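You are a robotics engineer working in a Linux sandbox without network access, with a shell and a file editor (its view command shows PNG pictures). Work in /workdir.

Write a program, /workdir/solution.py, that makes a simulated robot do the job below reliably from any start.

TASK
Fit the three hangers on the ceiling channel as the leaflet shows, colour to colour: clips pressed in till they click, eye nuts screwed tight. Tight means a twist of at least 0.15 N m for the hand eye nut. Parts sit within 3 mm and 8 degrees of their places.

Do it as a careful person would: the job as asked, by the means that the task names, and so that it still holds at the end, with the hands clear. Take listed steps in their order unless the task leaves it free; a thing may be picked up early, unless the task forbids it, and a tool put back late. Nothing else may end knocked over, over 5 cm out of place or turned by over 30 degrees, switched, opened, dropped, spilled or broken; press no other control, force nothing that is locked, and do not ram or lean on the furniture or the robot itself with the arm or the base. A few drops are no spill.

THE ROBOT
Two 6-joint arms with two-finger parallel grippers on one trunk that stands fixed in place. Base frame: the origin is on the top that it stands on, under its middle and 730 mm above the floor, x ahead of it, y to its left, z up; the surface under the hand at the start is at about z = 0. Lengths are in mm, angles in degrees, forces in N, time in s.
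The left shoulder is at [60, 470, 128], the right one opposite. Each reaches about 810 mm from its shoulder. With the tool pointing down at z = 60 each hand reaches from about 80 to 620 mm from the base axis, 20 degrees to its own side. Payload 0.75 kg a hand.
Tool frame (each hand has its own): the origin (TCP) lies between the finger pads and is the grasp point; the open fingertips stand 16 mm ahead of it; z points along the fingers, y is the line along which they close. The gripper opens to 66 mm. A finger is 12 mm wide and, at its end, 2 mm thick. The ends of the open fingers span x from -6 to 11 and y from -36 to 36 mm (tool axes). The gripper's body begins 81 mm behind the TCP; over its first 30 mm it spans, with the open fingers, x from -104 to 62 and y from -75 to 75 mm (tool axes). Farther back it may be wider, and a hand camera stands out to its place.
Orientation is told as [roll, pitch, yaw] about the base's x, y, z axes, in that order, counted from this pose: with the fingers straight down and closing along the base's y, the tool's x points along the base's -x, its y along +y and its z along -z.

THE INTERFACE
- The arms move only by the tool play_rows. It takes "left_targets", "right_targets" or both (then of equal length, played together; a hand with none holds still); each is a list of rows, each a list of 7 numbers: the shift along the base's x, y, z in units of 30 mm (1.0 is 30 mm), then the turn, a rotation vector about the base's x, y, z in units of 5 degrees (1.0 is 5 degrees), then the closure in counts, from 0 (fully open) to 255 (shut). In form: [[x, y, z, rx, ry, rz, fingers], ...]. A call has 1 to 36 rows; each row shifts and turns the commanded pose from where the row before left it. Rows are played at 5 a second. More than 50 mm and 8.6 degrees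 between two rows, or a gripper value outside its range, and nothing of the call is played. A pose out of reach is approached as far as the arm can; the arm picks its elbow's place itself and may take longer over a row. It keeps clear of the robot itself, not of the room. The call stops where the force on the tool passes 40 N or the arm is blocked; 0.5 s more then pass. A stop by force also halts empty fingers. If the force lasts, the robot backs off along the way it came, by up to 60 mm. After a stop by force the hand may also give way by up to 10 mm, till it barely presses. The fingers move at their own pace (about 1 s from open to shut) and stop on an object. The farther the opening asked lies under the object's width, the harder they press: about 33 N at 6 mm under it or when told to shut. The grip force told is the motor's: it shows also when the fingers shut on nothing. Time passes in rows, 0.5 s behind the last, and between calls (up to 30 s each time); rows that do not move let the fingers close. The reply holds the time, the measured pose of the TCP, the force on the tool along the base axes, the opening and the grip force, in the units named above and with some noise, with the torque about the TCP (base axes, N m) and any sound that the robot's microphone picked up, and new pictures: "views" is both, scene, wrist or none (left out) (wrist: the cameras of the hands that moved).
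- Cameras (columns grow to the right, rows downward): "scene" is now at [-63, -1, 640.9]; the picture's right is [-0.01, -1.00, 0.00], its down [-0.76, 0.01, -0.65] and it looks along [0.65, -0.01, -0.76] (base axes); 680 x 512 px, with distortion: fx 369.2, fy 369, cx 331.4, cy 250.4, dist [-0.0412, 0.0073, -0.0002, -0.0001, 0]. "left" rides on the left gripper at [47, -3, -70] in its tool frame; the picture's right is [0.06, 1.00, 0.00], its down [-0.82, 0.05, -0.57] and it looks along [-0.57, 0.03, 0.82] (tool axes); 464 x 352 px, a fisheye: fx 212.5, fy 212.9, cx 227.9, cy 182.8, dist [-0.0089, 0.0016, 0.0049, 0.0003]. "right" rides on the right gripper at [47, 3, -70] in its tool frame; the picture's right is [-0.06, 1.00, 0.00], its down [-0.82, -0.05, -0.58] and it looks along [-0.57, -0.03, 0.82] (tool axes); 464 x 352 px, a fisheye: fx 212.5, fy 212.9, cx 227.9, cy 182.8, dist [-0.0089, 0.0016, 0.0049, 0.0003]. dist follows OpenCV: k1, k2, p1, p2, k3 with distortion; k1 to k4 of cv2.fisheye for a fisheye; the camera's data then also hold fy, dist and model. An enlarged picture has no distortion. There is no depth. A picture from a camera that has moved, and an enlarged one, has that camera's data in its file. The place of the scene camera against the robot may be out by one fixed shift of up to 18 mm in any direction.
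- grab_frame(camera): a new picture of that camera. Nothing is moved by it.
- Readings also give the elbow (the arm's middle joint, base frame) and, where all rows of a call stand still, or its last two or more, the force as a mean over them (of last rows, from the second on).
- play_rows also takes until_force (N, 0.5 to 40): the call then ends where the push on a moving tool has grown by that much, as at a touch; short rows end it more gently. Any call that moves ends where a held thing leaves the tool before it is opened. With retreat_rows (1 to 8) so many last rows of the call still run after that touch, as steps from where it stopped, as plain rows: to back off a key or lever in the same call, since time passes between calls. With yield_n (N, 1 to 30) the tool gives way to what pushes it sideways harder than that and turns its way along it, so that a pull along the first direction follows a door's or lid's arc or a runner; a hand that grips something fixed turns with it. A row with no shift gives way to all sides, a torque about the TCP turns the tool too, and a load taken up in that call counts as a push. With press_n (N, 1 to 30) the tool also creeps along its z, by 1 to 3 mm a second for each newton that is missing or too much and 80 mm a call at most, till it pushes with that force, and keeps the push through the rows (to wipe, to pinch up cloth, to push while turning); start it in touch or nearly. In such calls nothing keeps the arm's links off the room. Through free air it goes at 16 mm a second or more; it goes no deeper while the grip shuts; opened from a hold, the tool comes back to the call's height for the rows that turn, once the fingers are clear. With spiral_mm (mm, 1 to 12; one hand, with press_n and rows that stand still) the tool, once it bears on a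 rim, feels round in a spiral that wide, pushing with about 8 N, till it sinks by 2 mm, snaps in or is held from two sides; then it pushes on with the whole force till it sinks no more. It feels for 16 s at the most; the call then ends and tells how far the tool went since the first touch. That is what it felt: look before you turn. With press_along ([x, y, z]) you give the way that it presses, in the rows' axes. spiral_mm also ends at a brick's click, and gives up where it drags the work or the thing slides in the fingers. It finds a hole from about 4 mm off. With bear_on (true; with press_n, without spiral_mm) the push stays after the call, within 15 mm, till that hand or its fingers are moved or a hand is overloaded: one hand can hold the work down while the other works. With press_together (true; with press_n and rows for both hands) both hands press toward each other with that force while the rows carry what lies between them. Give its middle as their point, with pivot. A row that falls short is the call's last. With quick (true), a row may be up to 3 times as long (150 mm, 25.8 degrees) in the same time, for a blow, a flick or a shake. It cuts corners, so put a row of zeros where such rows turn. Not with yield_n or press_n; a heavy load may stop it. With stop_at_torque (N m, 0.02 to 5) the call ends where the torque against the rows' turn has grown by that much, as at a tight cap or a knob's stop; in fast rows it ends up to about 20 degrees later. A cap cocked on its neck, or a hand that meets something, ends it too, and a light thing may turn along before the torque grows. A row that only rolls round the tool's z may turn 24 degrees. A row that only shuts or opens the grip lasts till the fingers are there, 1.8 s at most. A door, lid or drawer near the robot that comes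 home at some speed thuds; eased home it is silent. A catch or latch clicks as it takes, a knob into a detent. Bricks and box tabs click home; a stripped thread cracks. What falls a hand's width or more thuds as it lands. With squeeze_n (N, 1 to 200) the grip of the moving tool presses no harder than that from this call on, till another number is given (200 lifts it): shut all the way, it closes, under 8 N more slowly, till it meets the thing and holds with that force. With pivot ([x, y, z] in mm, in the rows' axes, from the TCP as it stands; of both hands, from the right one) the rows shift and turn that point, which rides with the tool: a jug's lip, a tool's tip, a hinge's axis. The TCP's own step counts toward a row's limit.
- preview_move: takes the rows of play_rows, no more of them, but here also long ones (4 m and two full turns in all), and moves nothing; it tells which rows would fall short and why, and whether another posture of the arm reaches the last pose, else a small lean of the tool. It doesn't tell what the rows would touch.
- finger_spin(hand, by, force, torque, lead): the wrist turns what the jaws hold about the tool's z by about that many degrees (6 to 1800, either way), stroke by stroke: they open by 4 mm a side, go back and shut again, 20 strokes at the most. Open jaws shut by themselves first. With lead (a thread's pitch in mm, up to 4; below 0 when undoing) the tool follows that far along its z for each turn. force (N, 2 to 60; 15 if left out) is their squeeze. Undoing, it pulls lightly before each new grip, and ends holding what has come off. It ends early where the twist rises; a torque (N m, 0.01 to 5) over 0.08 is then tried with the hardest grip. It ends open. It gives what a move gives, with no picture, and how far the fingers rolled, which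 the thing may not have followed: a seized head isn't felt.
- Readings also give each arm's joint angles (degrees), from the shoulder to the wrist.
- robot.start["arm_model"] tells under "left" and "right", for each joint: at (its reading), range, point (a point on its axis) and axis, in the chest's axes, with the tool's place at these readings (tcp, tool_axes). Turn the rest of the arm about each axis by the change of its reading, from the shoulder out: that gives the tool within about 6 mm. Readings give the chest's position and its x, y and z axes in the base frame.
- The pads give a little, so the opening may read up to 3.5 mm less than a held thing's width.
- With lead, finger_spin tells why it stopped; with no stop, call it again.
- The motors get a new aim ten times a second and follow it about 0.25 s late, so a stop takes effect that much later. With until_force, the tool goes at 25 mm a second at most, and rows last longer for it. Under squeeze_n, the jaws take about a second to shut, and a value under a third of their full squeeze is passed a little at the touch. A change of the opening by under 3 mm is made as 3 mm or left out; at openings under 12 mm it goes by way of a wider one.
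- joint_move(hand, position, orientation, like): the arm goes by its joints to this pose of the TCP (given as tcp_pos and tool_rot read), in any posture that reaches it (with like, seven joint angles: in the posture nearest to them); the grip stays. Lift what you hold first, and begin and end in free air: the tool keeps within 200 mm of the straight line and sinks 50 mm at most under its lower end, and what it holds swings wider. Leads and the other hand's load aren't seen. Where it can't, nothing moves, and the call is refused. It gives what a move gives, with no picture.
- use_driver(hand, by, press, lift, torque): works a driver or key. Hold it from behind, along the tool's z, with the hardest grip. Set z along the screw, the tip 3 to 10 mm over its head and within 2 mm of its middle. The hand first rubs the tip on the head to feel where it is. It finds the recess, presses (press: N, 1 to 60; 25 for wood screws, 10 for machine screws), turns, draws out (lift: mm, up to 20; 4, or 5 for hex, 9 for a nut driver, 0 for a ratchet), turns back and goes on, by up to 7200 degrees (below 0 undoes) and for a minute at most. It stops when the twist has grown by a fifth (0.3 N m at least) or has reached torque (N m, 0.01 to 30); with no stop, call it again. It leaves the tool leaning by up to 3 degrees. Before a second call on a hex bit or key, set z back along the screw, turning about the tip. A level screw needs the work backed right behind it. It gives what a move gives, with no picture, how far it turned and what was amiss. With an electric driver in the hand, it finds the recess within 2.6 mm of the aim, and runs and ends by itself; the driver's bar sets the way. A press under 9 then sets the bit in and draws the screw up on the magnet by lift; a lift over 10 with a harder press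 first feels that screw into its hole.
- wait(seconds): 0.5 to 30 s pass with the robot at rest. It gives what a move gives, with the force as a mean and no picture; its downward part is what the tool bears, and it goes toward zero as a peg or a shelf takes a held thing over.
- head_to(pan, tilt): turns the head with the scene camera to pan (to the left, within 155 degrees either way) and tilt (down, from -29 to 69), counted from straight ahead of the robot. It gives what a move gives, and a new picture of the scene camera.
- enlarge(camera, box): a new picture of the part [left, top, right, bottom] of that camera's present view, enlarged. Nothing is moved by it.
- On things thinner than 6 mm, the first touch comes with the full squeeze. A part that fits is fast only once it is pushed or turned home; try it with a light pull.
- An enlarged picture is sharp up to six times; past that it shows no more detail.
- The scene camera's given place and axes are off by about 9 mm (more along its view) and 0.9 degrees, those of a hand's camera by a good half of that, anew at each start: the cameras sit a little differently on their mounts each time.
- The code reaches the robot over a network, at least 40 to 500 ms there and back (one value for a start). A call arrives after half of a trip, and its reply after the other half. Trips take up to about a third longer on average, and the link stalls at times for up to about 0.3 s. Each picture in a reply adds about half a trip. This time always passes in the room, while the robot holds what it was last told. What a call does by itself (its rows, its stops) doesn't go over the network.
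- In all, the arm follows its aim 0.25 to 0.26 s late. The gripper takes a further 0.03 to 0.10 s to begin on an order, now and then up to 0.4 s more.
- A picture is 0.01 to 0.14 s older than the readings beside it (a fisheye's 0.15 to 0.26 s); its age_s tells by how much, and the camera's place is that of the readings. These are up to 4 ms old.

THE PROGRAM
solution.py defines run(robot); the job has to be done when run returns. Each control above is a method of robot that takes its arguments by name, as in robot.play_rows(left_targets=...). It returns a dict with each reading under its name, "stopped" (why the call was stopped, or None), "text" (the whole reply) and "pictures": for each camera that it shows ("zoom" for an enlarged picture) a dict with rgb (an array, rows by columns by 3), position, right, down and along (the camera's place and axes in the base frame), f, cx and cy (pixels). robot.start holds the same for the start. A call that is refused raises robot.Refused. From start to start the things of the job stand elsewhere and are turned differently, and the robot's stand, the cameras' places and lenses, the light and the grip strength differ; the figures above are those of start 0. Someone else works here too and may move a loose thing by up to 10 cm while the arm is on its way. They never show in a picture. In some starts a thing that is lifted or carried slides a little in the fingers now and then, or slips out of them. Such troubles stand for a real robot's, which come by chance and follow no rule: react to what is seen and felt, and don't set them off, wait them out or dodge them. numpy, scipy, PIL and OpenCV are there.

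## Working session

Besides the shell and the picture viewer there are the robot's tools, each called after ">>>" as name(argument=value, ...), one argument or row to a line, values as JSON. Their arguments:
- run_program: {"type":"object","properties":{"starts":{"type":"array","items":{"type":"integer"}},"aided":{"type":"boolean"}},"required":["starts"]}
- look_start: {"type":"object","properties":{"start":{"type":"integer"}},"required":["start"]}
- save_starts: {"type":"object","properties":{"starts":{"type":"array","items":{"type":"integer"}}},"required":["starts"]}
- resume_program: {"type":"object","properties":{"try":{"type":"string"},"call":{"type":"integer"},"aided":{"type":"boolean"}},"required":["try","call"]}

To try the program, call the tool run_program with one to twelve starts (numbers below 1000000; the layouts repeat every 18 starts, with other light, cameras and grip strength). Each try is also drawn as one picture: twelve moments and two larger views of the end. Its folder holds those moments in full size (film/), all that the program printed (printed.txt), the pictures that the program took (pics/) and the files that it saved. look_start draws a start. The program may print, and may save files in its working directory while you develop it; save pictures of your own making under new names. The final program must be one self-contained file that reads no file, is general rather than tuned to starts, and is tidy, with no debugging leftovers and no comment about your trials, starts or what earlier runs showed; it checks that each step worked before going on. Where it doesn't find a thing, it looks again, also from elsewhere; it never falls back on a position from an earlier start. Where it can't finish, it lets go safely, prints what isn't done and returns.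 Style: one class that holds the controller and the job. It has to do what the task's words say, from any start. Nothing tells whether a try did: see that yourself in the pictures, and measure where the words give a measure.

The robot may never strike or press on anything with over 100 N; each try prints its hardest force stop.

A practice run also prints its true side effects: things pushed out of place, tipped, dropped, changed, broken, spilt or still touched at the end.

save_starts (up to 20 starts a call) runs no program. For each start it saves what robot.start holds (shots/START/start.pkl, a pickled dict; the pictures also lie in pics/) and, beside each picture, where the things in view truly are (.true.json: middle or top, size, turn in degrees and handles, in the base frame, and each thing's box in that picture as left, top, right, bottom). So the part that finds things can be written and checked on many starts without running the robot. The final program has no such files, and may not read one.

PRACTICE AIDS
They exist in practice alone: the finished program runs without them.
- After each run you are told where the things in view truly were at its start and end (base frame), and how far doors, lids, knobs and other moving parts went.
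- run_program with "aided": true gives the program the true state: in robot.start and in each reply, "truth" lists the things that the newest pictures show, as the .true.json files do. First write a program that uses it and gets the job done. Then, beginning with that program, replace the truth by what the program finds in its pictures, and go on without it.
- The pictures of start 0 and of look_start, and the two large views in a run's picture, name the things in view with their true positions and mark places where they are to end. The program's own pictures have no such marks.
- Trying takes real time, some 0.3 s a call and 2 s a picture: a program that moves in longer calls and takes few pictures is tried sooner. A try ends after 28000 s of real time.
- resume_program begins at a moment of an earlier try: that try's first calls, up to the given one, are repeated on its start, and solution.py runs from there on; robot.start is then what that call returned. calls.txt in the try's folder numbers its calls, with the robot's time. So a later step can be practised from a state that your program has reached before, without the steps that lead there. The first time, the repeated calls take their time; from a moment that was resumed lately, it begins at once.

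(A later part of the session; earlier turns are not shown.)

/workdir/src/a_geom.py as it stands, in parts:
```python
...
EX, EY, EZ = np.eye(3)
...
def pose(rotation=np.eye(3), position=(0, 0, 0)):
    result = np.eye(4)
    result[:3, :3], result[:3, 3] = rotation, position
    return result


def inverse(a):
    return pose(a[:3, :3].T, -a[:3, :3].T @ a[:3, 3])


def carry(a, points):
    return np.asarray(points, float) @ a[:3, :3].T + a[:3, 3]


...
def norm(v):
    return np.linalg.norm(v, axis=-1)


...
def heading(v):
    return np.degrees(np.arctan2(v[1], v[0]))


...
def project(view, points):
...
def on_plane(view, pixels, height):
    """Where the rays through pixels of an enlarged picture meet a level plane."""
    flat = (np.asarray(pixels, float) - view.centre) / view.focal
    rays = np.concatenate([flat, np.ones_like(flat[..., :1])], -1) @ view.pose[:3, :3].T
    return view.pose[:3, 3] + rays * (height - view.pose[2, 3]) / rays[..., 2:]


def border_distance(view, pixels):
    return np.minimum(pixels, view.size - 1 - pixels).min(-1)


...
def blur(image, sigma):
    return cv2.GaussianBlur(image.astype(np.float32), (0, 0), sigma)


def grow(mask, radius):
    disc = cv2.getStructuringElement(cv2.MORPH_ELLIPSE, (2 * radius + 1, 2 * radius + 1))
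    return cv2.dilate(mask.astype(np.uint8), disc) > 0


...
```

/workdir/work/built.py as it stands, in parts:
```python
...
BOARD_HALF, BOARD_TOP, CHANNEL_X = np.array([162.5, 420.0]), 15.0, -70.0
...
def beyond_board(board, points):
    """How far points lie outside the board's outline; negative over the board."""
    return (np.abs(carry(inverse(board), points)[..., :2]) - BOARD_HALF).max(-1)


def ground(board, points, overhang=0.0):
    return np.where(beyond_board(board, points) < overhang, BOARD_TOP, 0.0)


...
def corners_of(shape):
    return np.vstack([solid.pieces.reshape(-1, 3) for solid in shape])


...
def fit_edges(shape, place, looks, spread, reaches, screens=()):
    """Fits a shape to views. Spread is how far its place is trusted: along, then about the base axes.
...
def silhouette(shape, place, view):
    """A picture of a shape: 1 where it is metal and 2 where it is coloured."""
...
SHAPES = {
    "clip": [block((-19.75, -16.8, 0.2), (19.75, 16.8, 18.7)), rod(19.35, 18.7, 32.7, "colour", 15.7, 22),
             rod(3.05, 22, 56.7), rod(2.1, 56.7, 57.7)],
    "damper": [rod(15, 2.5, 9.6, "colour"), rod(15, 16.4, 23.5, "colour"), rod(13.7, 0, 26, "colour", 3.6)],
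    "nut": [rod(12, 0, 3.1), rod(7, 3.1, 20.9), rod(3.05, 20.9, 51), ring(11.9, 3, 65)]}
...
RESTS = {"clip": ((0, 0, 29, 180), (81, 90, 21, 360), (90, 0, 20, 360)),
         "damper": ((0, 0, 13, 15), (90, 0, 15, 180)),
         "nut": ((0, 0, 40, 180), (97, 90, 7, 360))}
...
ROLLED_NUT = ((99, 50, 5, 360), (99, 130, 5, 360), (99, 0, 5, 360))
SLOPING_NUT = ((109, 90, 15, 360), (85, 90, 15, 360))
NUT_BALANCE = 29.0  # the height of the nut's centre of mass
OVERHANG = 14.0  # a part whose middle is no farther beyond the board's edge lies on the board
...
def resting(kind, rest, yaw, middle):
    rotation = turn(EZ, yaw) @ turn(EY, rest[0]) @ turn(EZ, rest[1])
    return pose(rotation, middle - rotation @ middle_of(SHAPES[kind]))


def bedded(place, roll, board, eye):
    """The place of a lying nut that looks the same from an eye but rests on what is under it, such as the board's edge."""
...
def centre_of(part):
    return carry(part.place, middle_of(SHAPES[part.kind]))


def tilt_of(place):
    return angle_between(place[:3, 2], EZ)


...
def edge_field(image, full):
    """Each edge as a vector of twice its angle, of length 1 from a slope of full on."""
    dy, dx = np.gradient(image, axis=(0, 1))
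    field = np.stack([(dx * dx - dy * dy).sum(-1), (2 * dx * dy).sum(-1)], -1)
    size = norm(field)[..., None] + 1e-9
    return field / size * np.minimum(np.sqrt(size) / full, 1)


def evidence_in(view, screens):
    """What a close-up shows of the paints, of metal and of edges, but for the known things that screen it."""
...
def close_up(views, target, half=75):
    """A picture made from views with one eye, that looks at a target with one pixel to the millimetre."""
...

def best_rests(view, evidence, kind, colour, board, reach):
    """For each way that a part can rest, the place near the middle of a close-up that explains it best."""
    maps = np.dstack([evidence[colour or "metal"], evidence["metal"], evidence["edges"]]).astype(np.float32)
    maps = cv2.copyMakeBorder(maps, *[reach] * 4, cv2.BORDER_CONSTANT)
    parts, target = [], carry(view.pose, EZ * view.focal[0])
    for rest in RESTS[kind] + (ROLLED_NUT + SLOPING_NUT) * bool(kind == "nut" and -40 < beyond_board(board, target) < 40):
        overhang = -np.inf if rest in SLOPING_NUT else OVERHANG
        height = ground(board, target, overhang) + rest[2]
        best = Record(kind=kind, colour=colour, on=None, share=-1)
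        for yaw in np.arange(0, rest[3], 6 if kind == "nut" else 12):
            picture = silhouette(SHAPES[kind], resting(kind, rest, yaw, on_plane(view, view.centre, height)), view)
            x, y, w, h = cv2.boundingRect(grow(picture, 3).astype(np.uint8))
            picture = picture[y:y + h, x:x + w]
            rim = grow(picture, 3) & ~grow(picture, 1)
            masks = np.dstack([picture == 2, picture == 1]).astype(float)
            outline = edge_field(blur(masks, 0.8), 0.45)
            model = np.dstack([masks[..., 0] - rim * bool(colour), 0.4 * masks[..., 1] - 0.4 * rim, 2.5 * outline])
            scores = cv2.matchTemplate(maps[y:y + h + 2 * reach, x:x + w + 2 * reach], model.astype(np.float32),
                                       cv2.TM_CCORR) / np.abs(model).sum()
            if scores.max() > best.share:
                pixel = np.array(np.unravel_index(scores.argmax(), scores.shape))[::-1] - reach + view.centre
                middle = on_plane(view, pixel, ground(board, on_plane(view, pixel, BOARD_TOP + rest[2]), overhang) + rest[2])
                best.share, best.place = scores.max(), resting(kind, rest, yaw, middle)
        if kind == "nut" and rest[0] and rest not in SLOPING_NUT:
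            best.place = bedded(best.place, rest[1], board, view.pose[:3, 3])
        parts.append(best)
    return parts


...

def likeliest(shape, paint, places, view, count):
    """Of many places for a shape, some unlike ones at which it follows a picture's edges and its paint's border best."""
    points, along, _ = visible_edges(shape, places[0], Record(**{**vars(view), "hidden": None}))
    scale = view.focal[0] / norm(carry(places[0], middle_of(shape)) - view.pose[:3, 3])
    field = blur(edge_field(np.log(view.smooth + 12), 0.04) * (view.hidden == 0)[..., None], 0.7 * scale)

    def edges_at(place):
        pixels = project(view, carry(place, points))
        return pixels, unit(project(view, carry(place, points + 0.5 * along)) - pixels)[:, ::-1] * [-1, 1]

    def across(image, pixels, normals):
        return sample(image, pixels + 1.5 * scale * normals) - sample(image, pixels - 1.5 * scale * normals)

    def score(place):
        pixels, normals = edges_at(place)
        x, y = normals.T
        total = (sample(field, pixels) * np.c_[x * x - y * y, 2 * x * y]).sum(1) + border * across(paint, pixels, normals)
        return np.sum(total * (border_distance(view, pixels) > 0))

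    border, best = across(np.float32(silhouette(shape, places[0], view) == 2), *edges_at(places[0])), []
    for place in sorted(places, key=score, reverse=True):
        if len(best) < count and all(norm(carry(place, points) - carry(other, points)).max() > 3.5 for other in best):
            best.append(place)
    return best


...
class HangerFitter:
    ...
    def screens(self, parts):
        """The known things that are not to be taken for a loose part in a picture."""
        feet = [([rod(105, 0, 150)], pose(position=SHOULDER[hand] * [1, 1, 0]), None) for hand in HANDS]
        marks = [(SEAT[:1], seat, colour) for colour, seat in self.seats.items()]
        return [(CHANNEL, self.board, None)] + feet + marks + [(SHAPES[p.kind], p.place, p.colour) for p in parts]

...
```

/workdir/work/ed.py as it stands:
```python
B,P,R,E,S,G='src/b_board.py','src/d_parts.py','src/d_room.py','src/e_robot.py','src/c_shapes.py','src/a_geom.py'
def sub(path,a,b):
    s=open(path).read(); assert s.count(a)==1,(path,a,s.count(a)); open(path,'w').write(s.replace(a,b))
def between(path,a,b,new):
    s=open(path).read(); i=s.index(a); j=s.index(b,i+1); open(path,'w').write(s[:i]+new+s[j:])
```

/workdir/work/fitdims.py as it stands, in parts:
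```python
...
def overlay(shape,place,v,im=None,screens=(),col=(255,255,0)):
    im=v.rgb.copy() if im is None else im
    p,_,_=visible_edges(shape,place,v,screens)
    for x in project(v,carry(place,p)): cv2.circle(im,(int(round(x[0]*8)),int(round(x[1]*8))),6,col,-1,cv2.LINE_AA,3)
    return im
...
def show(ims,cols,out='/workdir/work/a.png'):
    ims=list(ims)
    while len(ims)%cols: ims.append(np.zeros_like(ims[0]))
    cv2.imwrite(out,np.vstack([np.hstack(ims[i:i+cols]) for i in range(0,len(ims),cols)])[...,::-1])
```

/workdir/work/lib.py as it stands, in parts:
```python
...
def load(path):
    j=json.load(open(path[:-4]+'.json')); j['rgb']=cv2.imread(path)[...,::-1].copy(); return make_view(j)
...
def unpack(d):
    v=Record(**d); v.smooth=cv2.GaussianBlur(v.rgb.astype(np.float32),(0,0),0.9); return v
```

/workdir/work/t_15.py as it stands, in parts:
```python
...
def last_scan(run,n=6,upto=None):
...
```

>>> run_program(
  starts=[21,23,25,26,28,29,34,35,49,50],
)

```text
start 21: the program ran to its end; ended at 1505 s after 684 calls; force stops 0; side effects: none; picture: runs/038_start21/film.png
truly, at the start (base frame, mm): rubber damper middle [419.0, -141.0, 28.0], turned 61.0 degrees; rubber damper middle [382.0, -235.0, 28.0], turned 75.0 degrees; rubber damper middle [436.0, -63.0, 28.0], turned -15.0 degrees; hanger clip middle [199.0, -44.0, 36.0], turned 32.0 degrees; hand eye nut middle [223.0, -103.0, 22.0], turned -20.0 degrees; hanger clip middle [427.0, 236.0, 36.0], turned -172.0 degrees; hand eye nut middle [390.0, -320.0, 22.0], turned 79.0 degrees; hanger clip middle [447.0, 151.0, 36.0], turned -135.0 degrees; hand eye nut middle [342.0, -366.0, 22.0], turned 112.0 degrees; orange work t-shirt middle [542.0, 449.0, 44.0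], its own corners (two of the hem, then the upper outer ends) [[550.0, 355.0, 4.0], [523.0, 459.0, 2.0], [671.0, 368.0, 12.0], [483.0, 380.0, 1.0]], the middle of its top edge [574.0, 559.0, 4.0], 12% lying open
truly, at the end (base frame, mm): rubber damper middle [278.0, 16.0, 52.0], turned 121.0 degrees; rubber damper middle [278.0, -94.0, 52.0], turned 94.0 degrees; rubber damper middle [278.0, -205.0, 52.0], turned -59.0 degrees; hanger clip middle [278.0, 16.0, 46.0], turned 90.0 degrees; hand eye nut middle [278.0, 16.0, 105.0], turned -16.0 degrees; hanger clip middle [278.0, -94.0, 46.0], turned -90.0 degrees; hand eye nut middle [278.0, -94.0, 105.0], turned 178.0 degrees; hanger clip middle [278.0, -204.0, 46.0], turned -90.0 degrees; hand eye nut middle [278.0, -204.0, 105.0], turned 144.0 degrees; orange work t-shirt middle [542.0, 449.0, 44.0], its own corners (two of the hem, then the upper outer ends) [[550.0, 355.0, 4.0], [523.0, 459.0, 2.0], [671.0, 368.0, 12.0], [483.0, 380.0, 1.0]], the middle of its top edge [574.0, 559.0, 4.0], 12% lying open
all three hangers are fitted and their nuts are tight

start 23: the program ran to its end; ended at 1914 s after 893 calls; force stops 0; side effects: none; picture: runs/038_start23/film.png
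truly, at the start (base frame, mm): rubber damper middle [431.0, -197.0, 28.0], turned 150.0 degrees; rubber damper middle [468.0, -141.0, 28.0], turned -35.0 degrees; rubber damper middle [365.0, -52.0, 28.0], turned -4.0 degrees; hanger clip middle [183.0, 153.0, 36.0], turned -113.0 degrees; hand eye nut middle [191.0, -363.0, 22.0], turned 4.0 degrees; hanger clip middle [365.0, 303.0, 36.0], turned -154.0 degrees; hand eye nut middle [325.0, -363.0, 22.0], turned 116.0 degrees; hanger clip middle [328.0, 197.0, 36.0], turned 155.0 degrees; hand eye nut middle [455.0, -347.0, 22.0], turned 138.0 degrees; orange work t-shirt middle [542.0, 449.0, 44.0], its own corners (two of the hem, then the upper outer ends) [[550.0, 355.0, 4.0], [523.0, 459.0, 2.0], [671.0, 368.0, 12.0], [483.0, 380.0, 1.0]], the middle of its top edge [574.0, 559.0, 4.0], 12% lying open
truly, at the end (base frame, mm): rubber damper middle [279.0, 16.0, 52.0], turned -132.0 degrees; rubber damper middle [278.0, -94.0, 52.0], turned -17.0 degrees; rubber damper middle [277.0, -204.0, 52.0], turned -6.0 degrees; hanger clip middle [278.0, 16.0, 46.0], turned 90.0 degrees; hand eye nut middle [278.0, 16.0, 105.0], turned 169.0 degrees; hanger clip middle [278.0, -94.0, 46.0], turned -90.0 degrees; hand eye nut middle [278.0, -204.0, 105.0], turned 142.0 degrees; hanger clip middle [278.0, -204.0, 46.0], turned -90.0 degrees; hand eye nut middle [278.0, -94.0, 105.0], turned 134.0 degrees; orange work t-shirt middle [542.0, 449.0, 44.0], its own corners (two of the hem, then the upper outer ends) [[550.0, 355.0, 4.0], [523.0, 459.0, 2.0], [671.0, 368.0, 12.0], [483.0, 380.0, 1.0]], the middle of its top edge [574.0, 559.0, 4.0], 12% lying open
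green clip: the clip has slipped out of the fingers
red clip: the clip has slipped out of the fingers
green clip: the arm does not get where it is sent
red clip: the clip does not show between the fingers as it should
green nut: the nut sits askew in the fingers
blue nut: the nut has slipped out of the fingers
blue nut: the nut has slipped out of the fingers
all three hangers are fitted and their nuts are tight

start 25: the program ran to its end; ended at 1629 s after 776 calls; force stops 0; side effects: none; picture: runs/038_start25/film.png
truly, at the start (base frame, mm): rubber damper middle [464.0, -11.0, 28.0], turned -178.0 degrees; rubber damper middle [378.0, 109.0, 28.0], turned -174.0 degrees; rubber damper middle [434.0, -244.0, 28.0], turned -102.0 degrees; hanger clip middle [209.0, 76.0, 36.0], turned 91.0 degrees; hand eye nut middle [213.0, -274.0, 22.0], turned 153.0 degrees; hanger clip middle [456.0, 224.0, 36.0], turned 60.0 degrees; hand eye nut middle [453.0, -413.0, 22.0], turned -35.0 degrees; hanger clip middle [389.0, 213.0, 36.0], turned -69.0 degrees; hand eye nut middle [393.0, -363.0, 22.0], turned -90.0 degrees; orange work t-shirt middle [542.0, 449.0, 44.0], its own corners (two of the hem, then the upper outer ends) [[550.0, 355.0, 4.0], [523.0, 459.0, 2.0], [671.0, 368.0, 12.0], [483.0, 380.0, 1.0]], the middle of its top edge [574.0, 559.0, 4.0], 12% lying open
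truly, at the end (base frame, mm): rubber damper middle [278.0, 16.0, 52.0], turned -160.0 degrees; rubber damper middle [277.0, -94.0, 52.0], turned 120.0 degrees; rubber damper middle [277.0, -204.0, 52.0], turned -81.0 degrees; hanger clip middle [278.0, 17.0, 46.0], turned 90.0 degrees; hand eye nut middle [278.0, 17.0, 105.0], turned 179.0 degrees; hanger clip middle [278.0, -93.0, 46.0], turned 90.0 degrees; hand eye nut middle [278.0, -203.0, 105.0], turned -33.0 degrees; hanger clip middle [278.0, -203.0, 46.0], turned -90.0 degrees; hand eye nut middle [278.0, -93.0, 105.0], turned 155.0 degrees; orange work t-shirt middle [542.0, 449.0, 44.0], its own corners (two of the hem, then the upper outer ends) [[550.0, 355.0, 4.0], [523.0, 459.0, 2.0], [671.0, 368.0, 12.0], [483.0, 380.0, 1.0]], the middle of its top edge [574.0, 559.0, 4.0], 12% lying open
blue damper: the damper is no longer where it was seen
all three hangers are fitted and their nuts are tight

start 26: the program ran to its end; ended at 1765 s after 926 calls; force stops 0; side effects: none; picture: runs/038_start26/film.png
truly, at the start (base frame, mm): rubber damper middle [340.0, 27.0, 28.0], turned -174.0 degrees; rubber damper middle [432.0, -25.0, 28.0], turned -77.0 degrees; rubber damper middle [361.0, 76.0, 28.0], turned 44.0 degrees; hanger clip middle [266.0, 140.0, 36.0], turned 134.0 degrees; hand eye nut middle [244.0, -315.0, 26.0], turned 26.0 degrees; hanger clip middle [433.0, 280.0, 36.0], turned -75.0 degrees; hand eye nut middle [302.0, -411.0, 22.0], turned -82.0 degrees; hanger clip middle [484.0, 179.0, 36.0], turned 43.0 degrees; hand eye nut middle [364.0, -445.0, 22.0], turned -71.0 degrees; orange work t-shirt middle [542.0, 449.0, 44.0], its own corners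 (two of the hem, then the upper outer ends) [[550.0, 355.0, 4.0], [523.0, 459.0, 2.0], [671.0, 368.0, 12.0], [483.0, 380.0, 1.0]], the middle of its top edge [574.0, 559.0, 4.0], 12% lying open; ceiling channel middle [278.0, -93.0, 24.0], turned -90.0 degrees; hanger kit board middle [348.0, -93.0, 14.0], turned -90.0 degrees
truly, at the end (base frame, mm): rubber damper middle [277.0, 16.0, 52.0], turned -175.0 degrees; rubber damper middle [277.0, -94.0, 52.0], turned -58.0 degrees; rubber damper middle [277.0, -204.0, 52.0], turned -28.0 degrees; hanger clip middle [278.0, 16.0, 46.0], turned 90.0 degrees; hand eye nut middle [278.0, 16.0, 105.0], turned 146.0 degrees; hanger clip middle [278.0, -94.0, 46.0], turned 90.0 degrees; hand eye nut middle [278.0, -204.0, 105.0], turned 161.0 degrees; hanger clip middle [278.0, -204.0, 46.0], turned 90.0 degrees; hand eye nut middle [278.0, -94.0, 105.0], turned -24.0 degrees; orange work t-shirt middle [542.0, 449.0, 44.0], its own corners (two of the hem, then the upper outer ends) [[550.0, 355.0, 4.0], [523.0, 459.0, 2.0], [671.0, 368.0, 12.0], [483.0, 380.0, 1.0]], the middle of its top edge [574.0, 559.0, 4.0], 12% lying open
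blue clip: the clip is no longer where it was seen
blue clip: the clip has slipped out of the fingers
blue clip: the clip sits askew in the fingers
blue nut: the nut has slipped out of the fingers
blue nut: the nut has slipped out of the fingers
blue nut: the nut has slipped out of the fingers
all three hangers are fitted and their nuts are tight

start 28: the program ran to its end; ended at 1728 s after 865 calls; force stops 0; side effects: none; picture: runs/038_start28/film.png
truly, at the start (base frame, mm): rubber damper middle [432.0, 61.0, 28.0], turned -62.0 degrees; rubber damper middle [350.0, 89.0, 28.0], turned -130.0 degrees; rubber damper middle [351.0, -16.0, 28.0], turned 45.0 degrees; hanger clip middle [229.0, 147.0, 36.0], turned 137.0 degrees; hand eye nut middle [206.0, -221.0, 21.0], turned -72.0 degrees; hanger clip middle [454.0, 238.0, 36.0], turned -70.0 degrees; hand eye nut middle [336.0, -297.0, 22.0], turned 18.0 degrees; hanger clip middle [336.0, 196.0, 36.0], turned -166.0 degrees; hand eye nut middle [410.0, -489.0, 22.0], turned 86.0 degrees; orange work t-shirt middle [542.0, 449.0, 44.0], its own corners (two of the hem, then the upper outer ends) [[550.0, 355.0, 4.0], [523.0, 459.0, 2.0], [671.0, 368.0, 12.0], [483.0, 380.0, 1.0]], the middle of its top edge [574.0, 559.0, 4.0], 12% lying open; ceiling channel middle [278.0, -93.0, 24.0], turned -90.0 degrees; hanger kit board middle [348.0, -93.0, 14.0], turned -90.0 degrees; hanger leaflet middle [626.0, -108.0, 133.0], turned -90.0 degrees
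truly, at the end (base frame, mm): rubber damper middle [277.0, 16.0, 52.0], turned -2.0 degrees; rubber damper middle [277.0, -94.0, 52.0], turned -125.0 degrees; rubber damper middle [277.0, -204.0, 52.0], turned 35.0 degrees; hanger clip middle [278.0, 16.0, 46.0], turned 90.0 degrees; hand eye nut middle [278.0, -94.0, 105.0], turned -13.0 degrees; hanger clip middle [278.0, -94.0, 46.0], turned 90.0 degrees; hand eye nut middle [278.0, -204.0, 105.0], turned -13.0 degrees; hanger clip middle [278.0, -204.0, 46.0], turned 90.0 degrees; hand eye nut middle [278.0, 16.0, 105.0], turned 4.0 degrees; orange work t-shirt middle [542.0, 449.0, 44.0], its own corners (two of the hem, then the upper outer ends) [[550.0, 355.0, 4.0], [523.0, 459.0, 2.0], [671.0, 368.0, 12.0], [483.0, 380.0, 1.0]], the middle of its top edge [574.0, 559.0, 4.0], 12% lying open
blue clip: the clip has slipped out of the fingers
red clip: the clip has slipped out of the fingers
blue damper: the blue hanger does not look as it should
green nut: the nut sits askew in the fingers
all three hangers are fitted and their nuts are tight

start 29: the program ran to its end; ended at 2069 s after 927 calls; force stops 0; side effects: none; picture: runs/038_start29/film.png
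truly, at the start (base frame, mm): rubber damper middle [344.0, -226.0, 28.0], turned 42.0 degrees; rubber damper middle [410.0, 163.0, 28.0], turned -53.0 degrees; rubber damper middle [447.0, 66.0, 28.0], turned -19.0 degrees; hanger clip middle [219.0, 133.0, 36.0], turned -30.0 degrees; hand eye nut middle [288.0, -328.0, 22.0], turned 1.0 degrees; hanger clip middle [430.0, 310.0, 36.0], turned 47.0 degrees; hand eye nut middle [423.0, -418.0, 22.0], turned 172.0 degrees; hanger clip middle [495.0, 210.0, 36.0], turned 20.0 degrees; hand eye nut middle [334.0, -318.0, 22.0], turned -83.0 degrees; orange work t-shirt middle [542.0, 499.0, 44.0], its own corners (two of the hem, then the upper outer ends) [[550.0, 405.0, 4.0], [523.0, 509.0, 2.0], [671.0, 418.0, 12.0], [483.0, 430.0, 1.0]], the middle of its top edge [574.0, 609.0, 4.0], 12% lying open
truly, at the end (base frame, mm): rubber damper middle [278.0, 67.0, 52.0], turned 119.0 degrees; rubber damper middle [278.0, -44.0, 52.0], turned -29.0 degrees; rubber damper middle [278.0, -154.0, 52.0], turned -42.0 degrees; hanger clip middle [278.0, 67.0, 46.0], turned 90.0 degrees; hand eye nut middle [278.0, -153.0, 105.0], turned -77.0 degrees; hanger clip middle [278.0, -43.0, 46.0], turned -91.0 degrees; hand eye nut middle [278.0, 67.0, 105.0], turned -144.0 degrees; hanger clip middle [278.0, -153.0, 46.0], turned -90.0 degrees; hand eye nut middle [278.0, -43.0, 105.0], turned -25.0 degrees; orange work t-shirt middle [542.0, 499.0, 44.0], its own corners (two of the hem, then the upper outer ends) [[550.0, 405.0, 4.0], [523.0, 509.0, 2.0], [671.0, 418.0, 12.0], [483.0, 430.0, 1.0]], the middle of its top edge [574.0, 609.0, 4.0], 12% lying open
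blue damper: the blue hanger does not look as it should
green nut: the nut sits askew in the fingers
green nut: the nut has slipped out of the fingers
green nut: the arm does not go down
drawing back: the arm does not get where it is sent
all three hangers are fitted and their nuts are tight

start 34: the program ran to its end; ended at 1573 s after 759 calls; force stops 0; side effects: none; picture: runs/038_start34/film.png
truly, at the start (base frame, mm): rubber damper middle [398.0, 51.0, 28.0], turned -163.0 degrees; rubber damper middle [348.0, -106.0, 28.0], turned -30.0 degrees; rubber damper middle [424.0, -115.0, 28.0], turned -178.0 degrees; hanger clip middle [204.0, 74.0, 36.0], turned 159.0 degrees; hand eye nut middle [175.0, -153.0, 17.0], turned 129.0 degrees; hanger clip middle [379.0, 338.0, 33.0], turned 161.0 degrees; hand eye nut middle [313.0, -372.0, 22.0], turned 126.0 degrees; hanger clip middle [477.0, 149.0, 36.0], turned 146.0 degrees; hand eye nut middle [335.0, -472.0, 22.0], turned 146.0 degrees; orange work t-shirt middle [542.0, 449.0, 44.0], its own corners (two of the hem, then the upper outer ends) [[550.0, 355.0, 4.0], [523.0, 459.0, 2.0], [671.0, 368.0, 12.0], [483.0, 380.0, 1.0]], the middle of its top edge [574.0, 559.0, 4.0], 12% lying open; ceiling channel middle [278.0, -93.0, 24.0], turned -90.0 degrees; hanger kit board middle [348.0, -93.0, 14.0], turned -90.0 degrees; hanger leaflet middle [620.0, -93.0, 133.0], turned -90.0 degrees
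truly, at the end (base frame, mm): rubber damper middle [278.0, 17.0, 52.0], turned -175.0 degrees; rubber damper middle [278.0, -94.0, 52.0], turned -11.0 degrees; rubber damper middle [278.0, -204.0, 52.0], turned -158.0 degrees; hanger clip middle [278.0, 17.0, 46.0], turned 90.0 degrees; hand eye nut middle [278.0, 17.0, 105.0], turned 59.0 degrees; hanger clip middle [278.0, -93.0, 46.0], turned 90.0 degrees; hand eye nut middle [278.0, -93.0, 105.0], turned -50.0 degrees; hanger clip middle [278.0, -203.0, 46.0], turned -90.0 degrees; hand eye nut middle [278.0, -203.0, 105.0], turned -41.0 degrees; orange work t-shirt middle [542.0, 449.0, 44.0], its own corners (two of the hem, then the upper outer ends) [[550.0, 355.0, 4.0], [523.0, 459.0, 2.0], [671.0, 368.0, 12.0], [483.0, 380.0, 1.0]], the middle of its top edge [574.0, 559.0, 4.0], 12% lying open
all three hangers are fitted and their nuts are tight

start 35: the program ran to its end; ended at 1783 s after 822 calls; force stops 0; side effects: none; picture: runs/038_start35/film.png
truly, at the start (base frame, mm): rubber damper middle [384.0, 103.0, 28.0], turned 48.0 degrees; rubber damper middle [443.0, -299.0, 28.0], turned -51.0 degrees; rubber damper middle [469.0, 101.0, 28.0], turned 71.0 degrees; hanger clip middle [215.0, -3.0, 36.0], turned 170.0 degrees; hand eye nut middle [285.0, -390.0, 22.0], turned 176.0 degrees; hanger clip middle [382.0, 240.0, 36.0], turned 82.0 degrees; hand eye nut middle [380.0, -438.0, 22.0], turned 23.0 degrees; hanger clip middle [355.0, 178.0, 36.0], turned 69.0 degrees; hand eye nut middle [383.0, -356.0, 22.0], turned -157.0 degrees; orange work t-shirt middle [542.0, 449.0, 44.0], its own corners (two of the hem, then the upper outer ends) [[550.0, 355.0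, 4.0], [523.0, 459.0, 2.0], [671.0, 368.0, 12.0], [483.0, 380.0, 1.0]], the middle of its top edge [574.0, 559.0, 4.0], 12% lying open
truly, at the end (base frame, mm): rubber damper middle [278.0, 17.0, 52.0], turned 30.0 degrees; rubber damper middle [278.0, -94.0, 52.0], turned -38.0 degrees; rubber damper middle [277.0, -204.0, 52.0], turned 31.0 degrees; hanger clip middle [278.0, 17.0, 46.0], turned 90.0 degrees; hand eye nut middle [278.0, -93.0, 105.0], turned 144.0 degrees; hanger clip middle [278.0, -93.0, 46.0], turned -90.0 degrees; hand eye nut middle [278.0, -203.0, 105.0], turned 140.0 degrees; hanger clip middle [278.0, -203.0, 46.0], turned 90.0 degrees; hand eye nut middle [278.0, 17.0, 105.0], turned 171.0 degrees; orange work t-shirt middle [542.0, 449.0, 44.0], its own corners (two of the hem, then the upper outer ends) [[550.0, 355.0, 4.0], [523.0, 459.0, 2.0], [671.0, 368.0, 12.0], [483.0, 380.0, 1.0]], the middle of its top edge [574.0, 559.0, 4.0], 12% lying open
red clip: the clip is no longer where it was seen
red nut: the nut has slipped out of the fingers
red nut: the nut has slipped out of the fingers
all three hangers are fitted and their nuts are tight

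start 49: the program ran to its end; ended at 1694 s after 897 calls; force stops 0; side effects: none; picture: runs/038_start49/film.png
truly, at the start (base frame, mm): rubber damper middle [491.0, -23.0, 28.0], turned 21.0 degrees; rubber damper middle [357.0, -120.0, 28.0], turned 62.0 degrees; rubber damper middle [419.0, 56.0, 28.0], turned 65.0 degrees; hanger clip middle [207.0, 70.0, 36.0], turned 20.0 degrees; hand eye nut middle [184.0, -147.0, 18.0], turned -28.0 degrees; hanger clip middle [358.0, 320.0, 36.0], turned 90.0 degrees; hand eye nut middle [338.0, -509.0, 18.0], turned 177.0 degrees; hanger clip middle [382.0, 190.0, 36.0], turned -173.0 degrees; hand eye nut middle [448.0, -422.0, 22.0], turned -135.0 degrees; orange work t-shirt middle [542.0, 449.0, 44.0], its own corners (two of the hem, then the upper outer ends) [[550.0, 355.0, 4.0], [523.0, 459.0, 2.0], [671.0, 368.0, 12.0], [483.0, 380.0, 1.0]], the middle of its top edge [574.0, 559.0, 4.0], 12% lying open; ceiling channel middle [278.0, -93.0, 24.0], turned -90.0 degrees; hanger kit board middle [348.0, -93.0, 14.0], turned -90.0 degrees; hanger leaflet middle [620.0, -93.0, 133.0], turned -90.0 degrees
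truly, at the end (base frame, mm): rubber damper middle [278.0, 16.0, 52.0], turned -19.0 degrees; rubber damper middle [277.0, -94.0, 52.0], turned 81.0 degrees; rubber damper middle [277.0, -204.0, 52.0], turned -6.0 degrees; hanger clip middle [278.0, 17.0, 46.0], turned 90.0 degrees; hand eye nut middle [278.0, -203.0, 105.0], turned -31.0 degrees; hanger clip middle [278.0, -93.0, 46.0], turned -90.0 degrees; hand eye nut middle [278.0, -93.0, 105.0], turned -22.0 degrees; hanger clip middle [278.0, -203.0, 46.0], turned 89.0 degrees; hand eye nut middle [278.0, 17.0, 105.0], turned -149.0 degrees; orange work t-shirt middle [542.0, 449.0, 44.0], its own corners (two of the hem, then the upper outer ends) [[550.0, 355.0, 4.0], [523.0, 459.0, 2.0], [671.0, 368.0, 12.0], [483.0, 380.0, 1.0]], the middle of its top edge [574.0, 559.0, 4.0], 12% lying open
red clip: the clip is no longer where it was seen
green nut: the nut is no longer where it was seen
blue nut: the nut does not show between the fingers as it should
all three hangers are fitted and their nuts are tight

start 50: the program ran to its end; ended at 1445 s after 754 calls; force stops 0; side effects: none; picture: runs/038_start50/film.png
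truly, at the start (base frame, mm): rubber damper middle [461.0, -87.0, 28.0], turned 39.0 degrees; rubber damper middle [399.0, -277.0, 28.0], turned -163.0 degrees; rubber damper middle [358.0, 81.0, 28.0], turned 164.0 degrees; hanger clip middle [202.0, -164.0, 36.0], turned -55.0 degrees; hand eye nut middle [181.0, -349.0, 16.0], turned 17.0 degrees; hanger clip middle [419.0, 392.0, 29.0], turned -52.0 degrees; hand eye nut middle [450.0, -343.0, 22.0], turned -15.0 degrees; hanger clip middle [463.0, 136.0, 36.0], turned 26.0 degrees; hand eye nut middle [317.0, -320.0, 22.0], turned 125.0 degrees; orange work t-shirt middle [542.0, 449.0, 44.0], its own corners (two of the hem, then the upper outer ends) [[550.0, 355.0, 4.0], [523.0, 459.0, 2.0], [671.0, 368.0, 12.0], [483.0, 380.0, 1.0]], the middle of its top edge [574.0, 559.0, 4.0], 12% lying open; ceiling channel middle [278.0, -93.0, 24.0], turned -90.0 degrees; hanger kit board middle [348.0, -93.0, 14.0], turned -90.0 degrees
truly, at the end (base frame, mm): rubber damper middle [278.0, 16.0, 52.0], turned 70.0 degrees; rubber damper middle [278.0, -94.0, 52.0], turned -145.0 degrees; rubber damper middle [278.0, -203.0, 52.0], turned 90.0 degrees; hanger clip middle [278.0, 16.0, 46.0], turned -90.0 degrees; hand eye nut middle [278.0, -204.0, 105.0], turned -9.0 degrees; hanger clip middle [278.0, -94.0, 46.0], turned -90.0 degrees; hand eye nut middle [278.0, -94.0, 105.0], turned 145.0 degrees; hanger clip middle [278.0, -204.0, 46.0], turned 90.0 degrees; hand eye nut middle [278.0, 16.0, 105.0], turned 160.0 degrees; orange work t-shirt middle [542.0, 449.0, 44.0], its own corners (two of the hem, then the upper outer ends) [[550.0, 355.0, 4.0], [523.0, 459.0, 2.0], [671.0, 368.0, 12.0], [483.0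, 380.0, 1.0]], the middle of its top edge [574.0, 559.0, 4.0], 12% lying open
all three hangers are fitted and their nuts are tight
```

```bash
cd /workdir; cmp solution.py work/built.py && cmp solution.py runs/038_start50/solution.py && cp solution.py work/good_038.py && cp -r src work/src_038 && echo saved; python3 - <<'EOF'
import cv2,numpy as np,glob
ims=[]
for d in sorted(glob.glob('/workdir/runs/038_*')):
    c=cv2.imread(sorted(glob.glob(d+'/film/*.png'))[-1]); c=cv2.resize(c[165:265,225:425],(400,200),interpolation=cv2.INTER_CUBIC)
    cv2.putText(c,d.split('start')[1],(4,18),0,.6,(0,255,255),2); ims.append(c)
ims+= [0*ims[0]]*2
cv2.imwrite('/workdir/work/a.png',np.vstack([np.hstack(ims[i:i+3]) for i in range(0,12,3)]))
EOF
cat work/tw.sh; for d in runs/037_*; do grep -B2 " tight " $d/log.txt | grep twist | awk '{printf "%s ",$5} END{print ""}'; done
```

```text
saved
for d in /workdir/runs/$1*; do echo $(basename $d); awk '$3=="twist"{if($4>=163 && $5<0.12){k++} else printf "%s:%s(%s) ", $4,$5,$6} $3=="STOPPED"&&/torque/{printf "n=%d STOP ",k} $3=="tight"||$3=="SETBACK"&&k{print "["$1"]",k; k=0}' $d/log.txt; done
0.31 0.58 0.65 0.65 0.42 0.48 
0.49 0.57 0.45 0.46 0.5 0.61 
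0.42 0.52 0.36 0.52 0.44 0.62 
0.43 0.37 0.31 0.39 0.43 0.51 
0.46 0.53 0.5 0.53 0.33 0.51 
0.42 0.7 0.38 0.6 0.44 0.53 
0.57 0.72 0.32 0.7 0.43 0.7 

0.51 0.69 0.43 0.65 
0.45 0.51 0.4 0.62 0.33 0.58 
```

View /workdir/work/a.png

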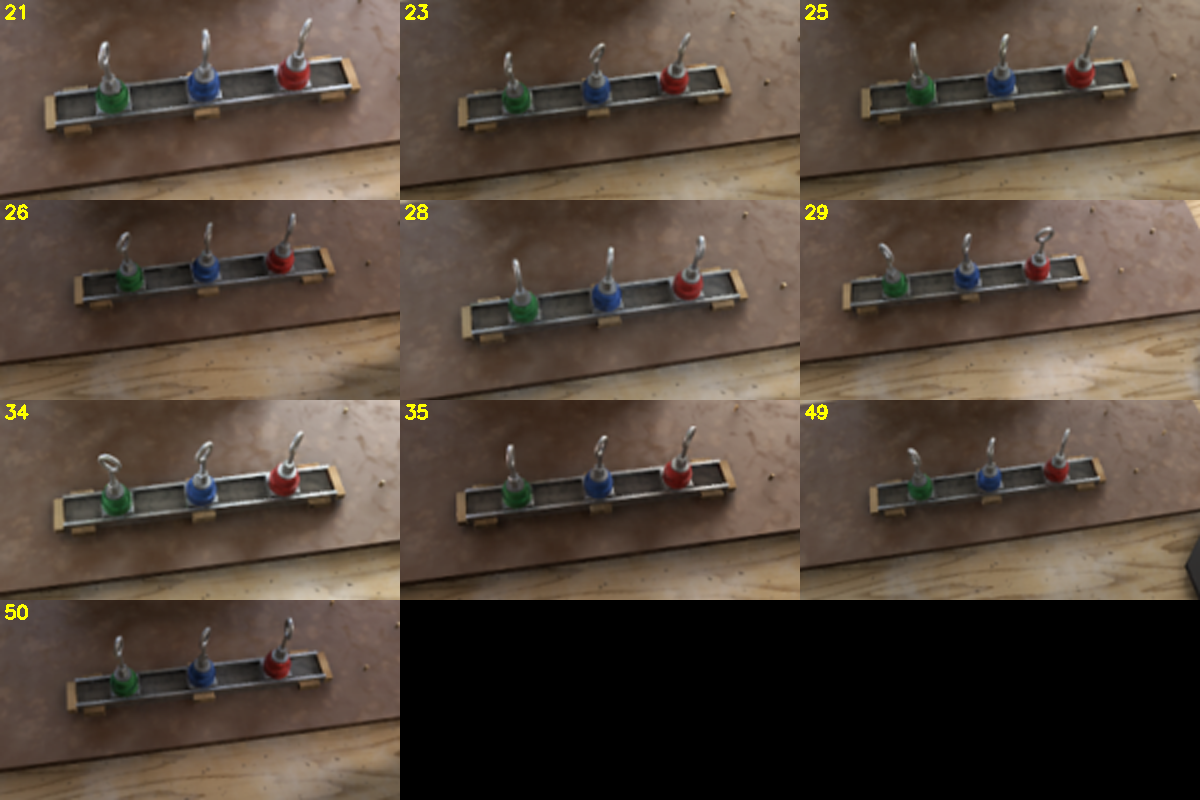

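```bash
cd /workdir; python3 - <<'EOF'
import sys; sys.path.insert(0,'work')
from ed import *
sub(P,'NUT_BALANCE =','''# Against the channel a part can lodge at any tilt and roll.
LODGINGS = {"clip": [(0, 0)] + list(product(range(15, 136, 15), range(0, 180, 30))),
            "damper": list(product(range(0, 91, 15), [0])),
            "nut": list(product(range(60, 131, 10), range(0, 180, 45)))}
NUT_BALANCE =''')
between(P,"def best_rests(","def likeliest(",'''def matcher(view, evidence, kind, colour, reach=30):
    """A function that slides a part over a close-up; of some places it gives the best share, its pixel and its index."""
    maps = np.dstack([evidence[colour or "metal"], evidence["metal"], evidence["edges"]]).astype(np.float32)
    maps = cv2.copyMakeBorder(maps, *[reach] * 4, cv2.BORDER_CONSTANT)

    def match(place):
        picture = silhouette(SHAPES[kind], place, view)
        x, y, w, h = cv2.boundingRect(grow(picture, 3).astype(np.uint8))
        picture = picture[y:y + h, x:x + w]
        rim = grow(picture, 3) & ~grow(picture, 1)
        masks = np.dstack([picture == 2, picture == 1]).astype(float)
        outline = edge_field(blur(masks, 0.8), 0.45)
        model = np.dstack([masks[..., 0] - rim * bool(colour), 0.4 * masks[..., 1] - 0.4 * rim, 2.5 * outline])
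        scores = cv2.matchTemplate(maps[y:y + h + 2 * reach, x:x + w + 2 * reach], model.astype(np.float32), cv2.TM_CCORR)
        pixel = np.array(np.unravel_index(scores.argmax(), scores.shape))[::-1] - reach + view.centre
        return scores.max() / np.abs(model).sum(), pixel

    def best_yaw(rest, height, yaws):
        found = [(*match(resting(kind, rest, yaw, on_plane(view, view.centre, height))), yaw) for yaw in yaws]
        return max(found, key=lambda each: each[0])

    return best_yaw


def target_of(view):
    return carry(view.pose, EZ * view.focal[0])


def best_rests(view, evidence, kind, colour, board):
    """For each way that a part can rest, the place near the middle of a close-up that explains it best."""
    best_yaw, target, parts = matcher(view, evidence, kind, colour), target_of(view), []
    for rest in RESTS[kind] + (ROLLED_NUT + SLOPING_NUT) * bool(kind == "nut" and -40 < beyond_board(board, target) < 40):
        overhang = -np.inf if rest in SLOPING_NUT else OVERHANG
        share, pixel, yaw = best_yaw(rest, ground(board, target, overhang) + rest[2], range(0, rest[3], 6 if kind == "nut" else 12))
        height = ground(board, on_plane(view, pixel, BOARD_TOP + rest[2]), overhang) + rest[2]
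        place = resting(kind, rest, yaw, on_plane(view, pixel, height))
        if kind == "nut" and rest[0] and rest not in SLOPING_NUT:
            place = bedded(place, rest[1], board, view.pose[:3, 3])
        parts.append(Record(kind=kind, colour=colour, on=None, share=share, place=place))
    return parts


def rate(part, views, view, evidence, lean):
    """Fits a part to the views' edges, and rates how well it fits. Only a near camera can tell its height."""
    shape, near = SHAPES[part.kind], norm(views[0].pose[:3, 3] - part.place[:3, 3]) < 300
    spread = np.array([5, 5, 4 if near else 0.3, lean, lean, 10])
    part.place, edges = fit_edges(shape, part.place, views, spread, (3.5, 2, 1.2) + (0.8, 0.5) * bool(near))
    painted = evidence[part.colour][silhouette(shape, part.place, view) == 2].mean() if part.colour else 1
    part.fit = (edges + part.share) / 2 * np.clip(painted + 0.3, 0, 1)
    return part


def best_part(views, view, kind, colour, board, screens, known=None):
    """The part's likeliest resting place near the middle of a close-up, and how well it fits."""
    evidence = evidence_in(view, screens)
    parts = best_rests(view, evidence, kind, colour, board)
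    most = max(part.share for part in parts)
    if known is not None:
        parts.append(Record(kind=kind, colour=colour, on=None, share=most, place=known))
    for part in parts:
        part.fit = 0.0
        if part.share > max(most - 0.1, 0.2):
            rate(part, views, view, evidence, 0.7 if tilt_of(part.place) < 3 else 4)
    return max(parts, key=lambda part: part.fit)


def at_channel(board, point):
    return (np.abs(carry(inverse(board), point)[:2] - (CHANNEL_X, 0)) < (62, 225)).all()


def lodged_part(views, view, kind, colour, screens):
    """The likeliest place of a part that may lie in any way, in the channel or on it; the first screen is the channel."""
    evidence = {**evidence_in(view, screens[1:]), "metal": evidence_in(view, screens)["metal"]}
    best_yaw, near, found, parts = matcher(view, evidence, kind, colour), view.focal[0] < 300, [], []
    for rest in LODGINGS[kind]:
        height = BOARD_TOP + 6 - carry(resting(kind, rest, 0, 0 * EZ), corners_of(SHAPES[kind]))[:, 2].min()
        found.append((*best_yaw(rest, height, range(0, 360, 8 if kind == "nut" else 15)), rest, height))
    for (share, pixel, yaw, rest, height), lift in product(sorted(found, key=lambda each: -each[0])[:6], (-4, 4, 12) if near else (0,)):
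        place = resting(kind, rest, yaw, on_plane(view, pixel, height + lift))
        parts.append(rate(Record(kind=kind, colour=colour, on=None, share=share, place=place), views, view, evidence, 10))
    best = max(parts, key=lambda part: part.fit)
    best.fit -= 0.08
    return best


''')
sub(P,'''    """A function that slides a part over a close-up; of some places it gives the best share, its pixel and its index."""''','''    """A function that slides a resting part over a close-up at several yaws, and gives the best share, pixel and yaw."""''')
EOF
cat > work/t_31.py <<'EOF'
import sys; sys.path.insert(0,'/workdir/work'); from t_15 import *
f,views=last_scan('037_start31'); board=f.board; T=board@inverse(pose(position=(347.5,-93,0)))
for c in ('blue','red'): f.parts.append(Record(kind='clip',colour=c,on=None,place=f.target('clip',c))); f.parts[-1].on=c
p=carry(T,(286,25,50)); print(p); sc=f.screens(f.parts); ims=[]
vv=max(views,key=lambda w:border_distance(w,project(w,p)))
def rep(q,v,t0):
    print('fit %.2f share %.2f tilt %.0f yaw %.0f roll %.0f'%(q.fit,q.share,tilt_of(q.place),heading(q.place[:3,2]),heading(-q.place[2,:3])),centre_of(q)-p,'%.1fs'%(time.time()-t0))
    im=overlay(SHAPES['clip'],q.place,v)
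    if v is vv: x,y=project(vv,p).astype(int); im=im[y-60:y+60,x-60:x+60]
    ims.append(cv2.resize(im,(400,400)))
v=close_up(views,p+[4,-5,-20]); t0=time.time(); q=lodged_part(views,v,'clip','green',sc); rep(q,vv,t0)
for o in ('o014','o015'):
    h=unpack(pickle.load(open(f'/workdir/runs/037_start31/{o}.pkl','rb'))[0]); t0=time.time()
    r=lodged_part([h,vv],close_up([h],centre_of(q)),'clip','green',sc); rep(r,h,t0)
show(ims,3)
EOF
python3 work/t_31.py
```

```text
share 0.9577464788732394
[277.5  20.   50. ]
fit 0.46 share 0.38 tilt 53 yaw -6 roll -2 [-2.02 -0.68  2.61] 4.7s
fit 0.36 share 0.37 tilt 51 yaw -9 roll -101 [-0.01  0.67  0.67] 5.6s
fit 0.46 share 0.45 tilt 49 yaw -6 roll -98 [-0.31 -0.56  0.38] 5.3s
```

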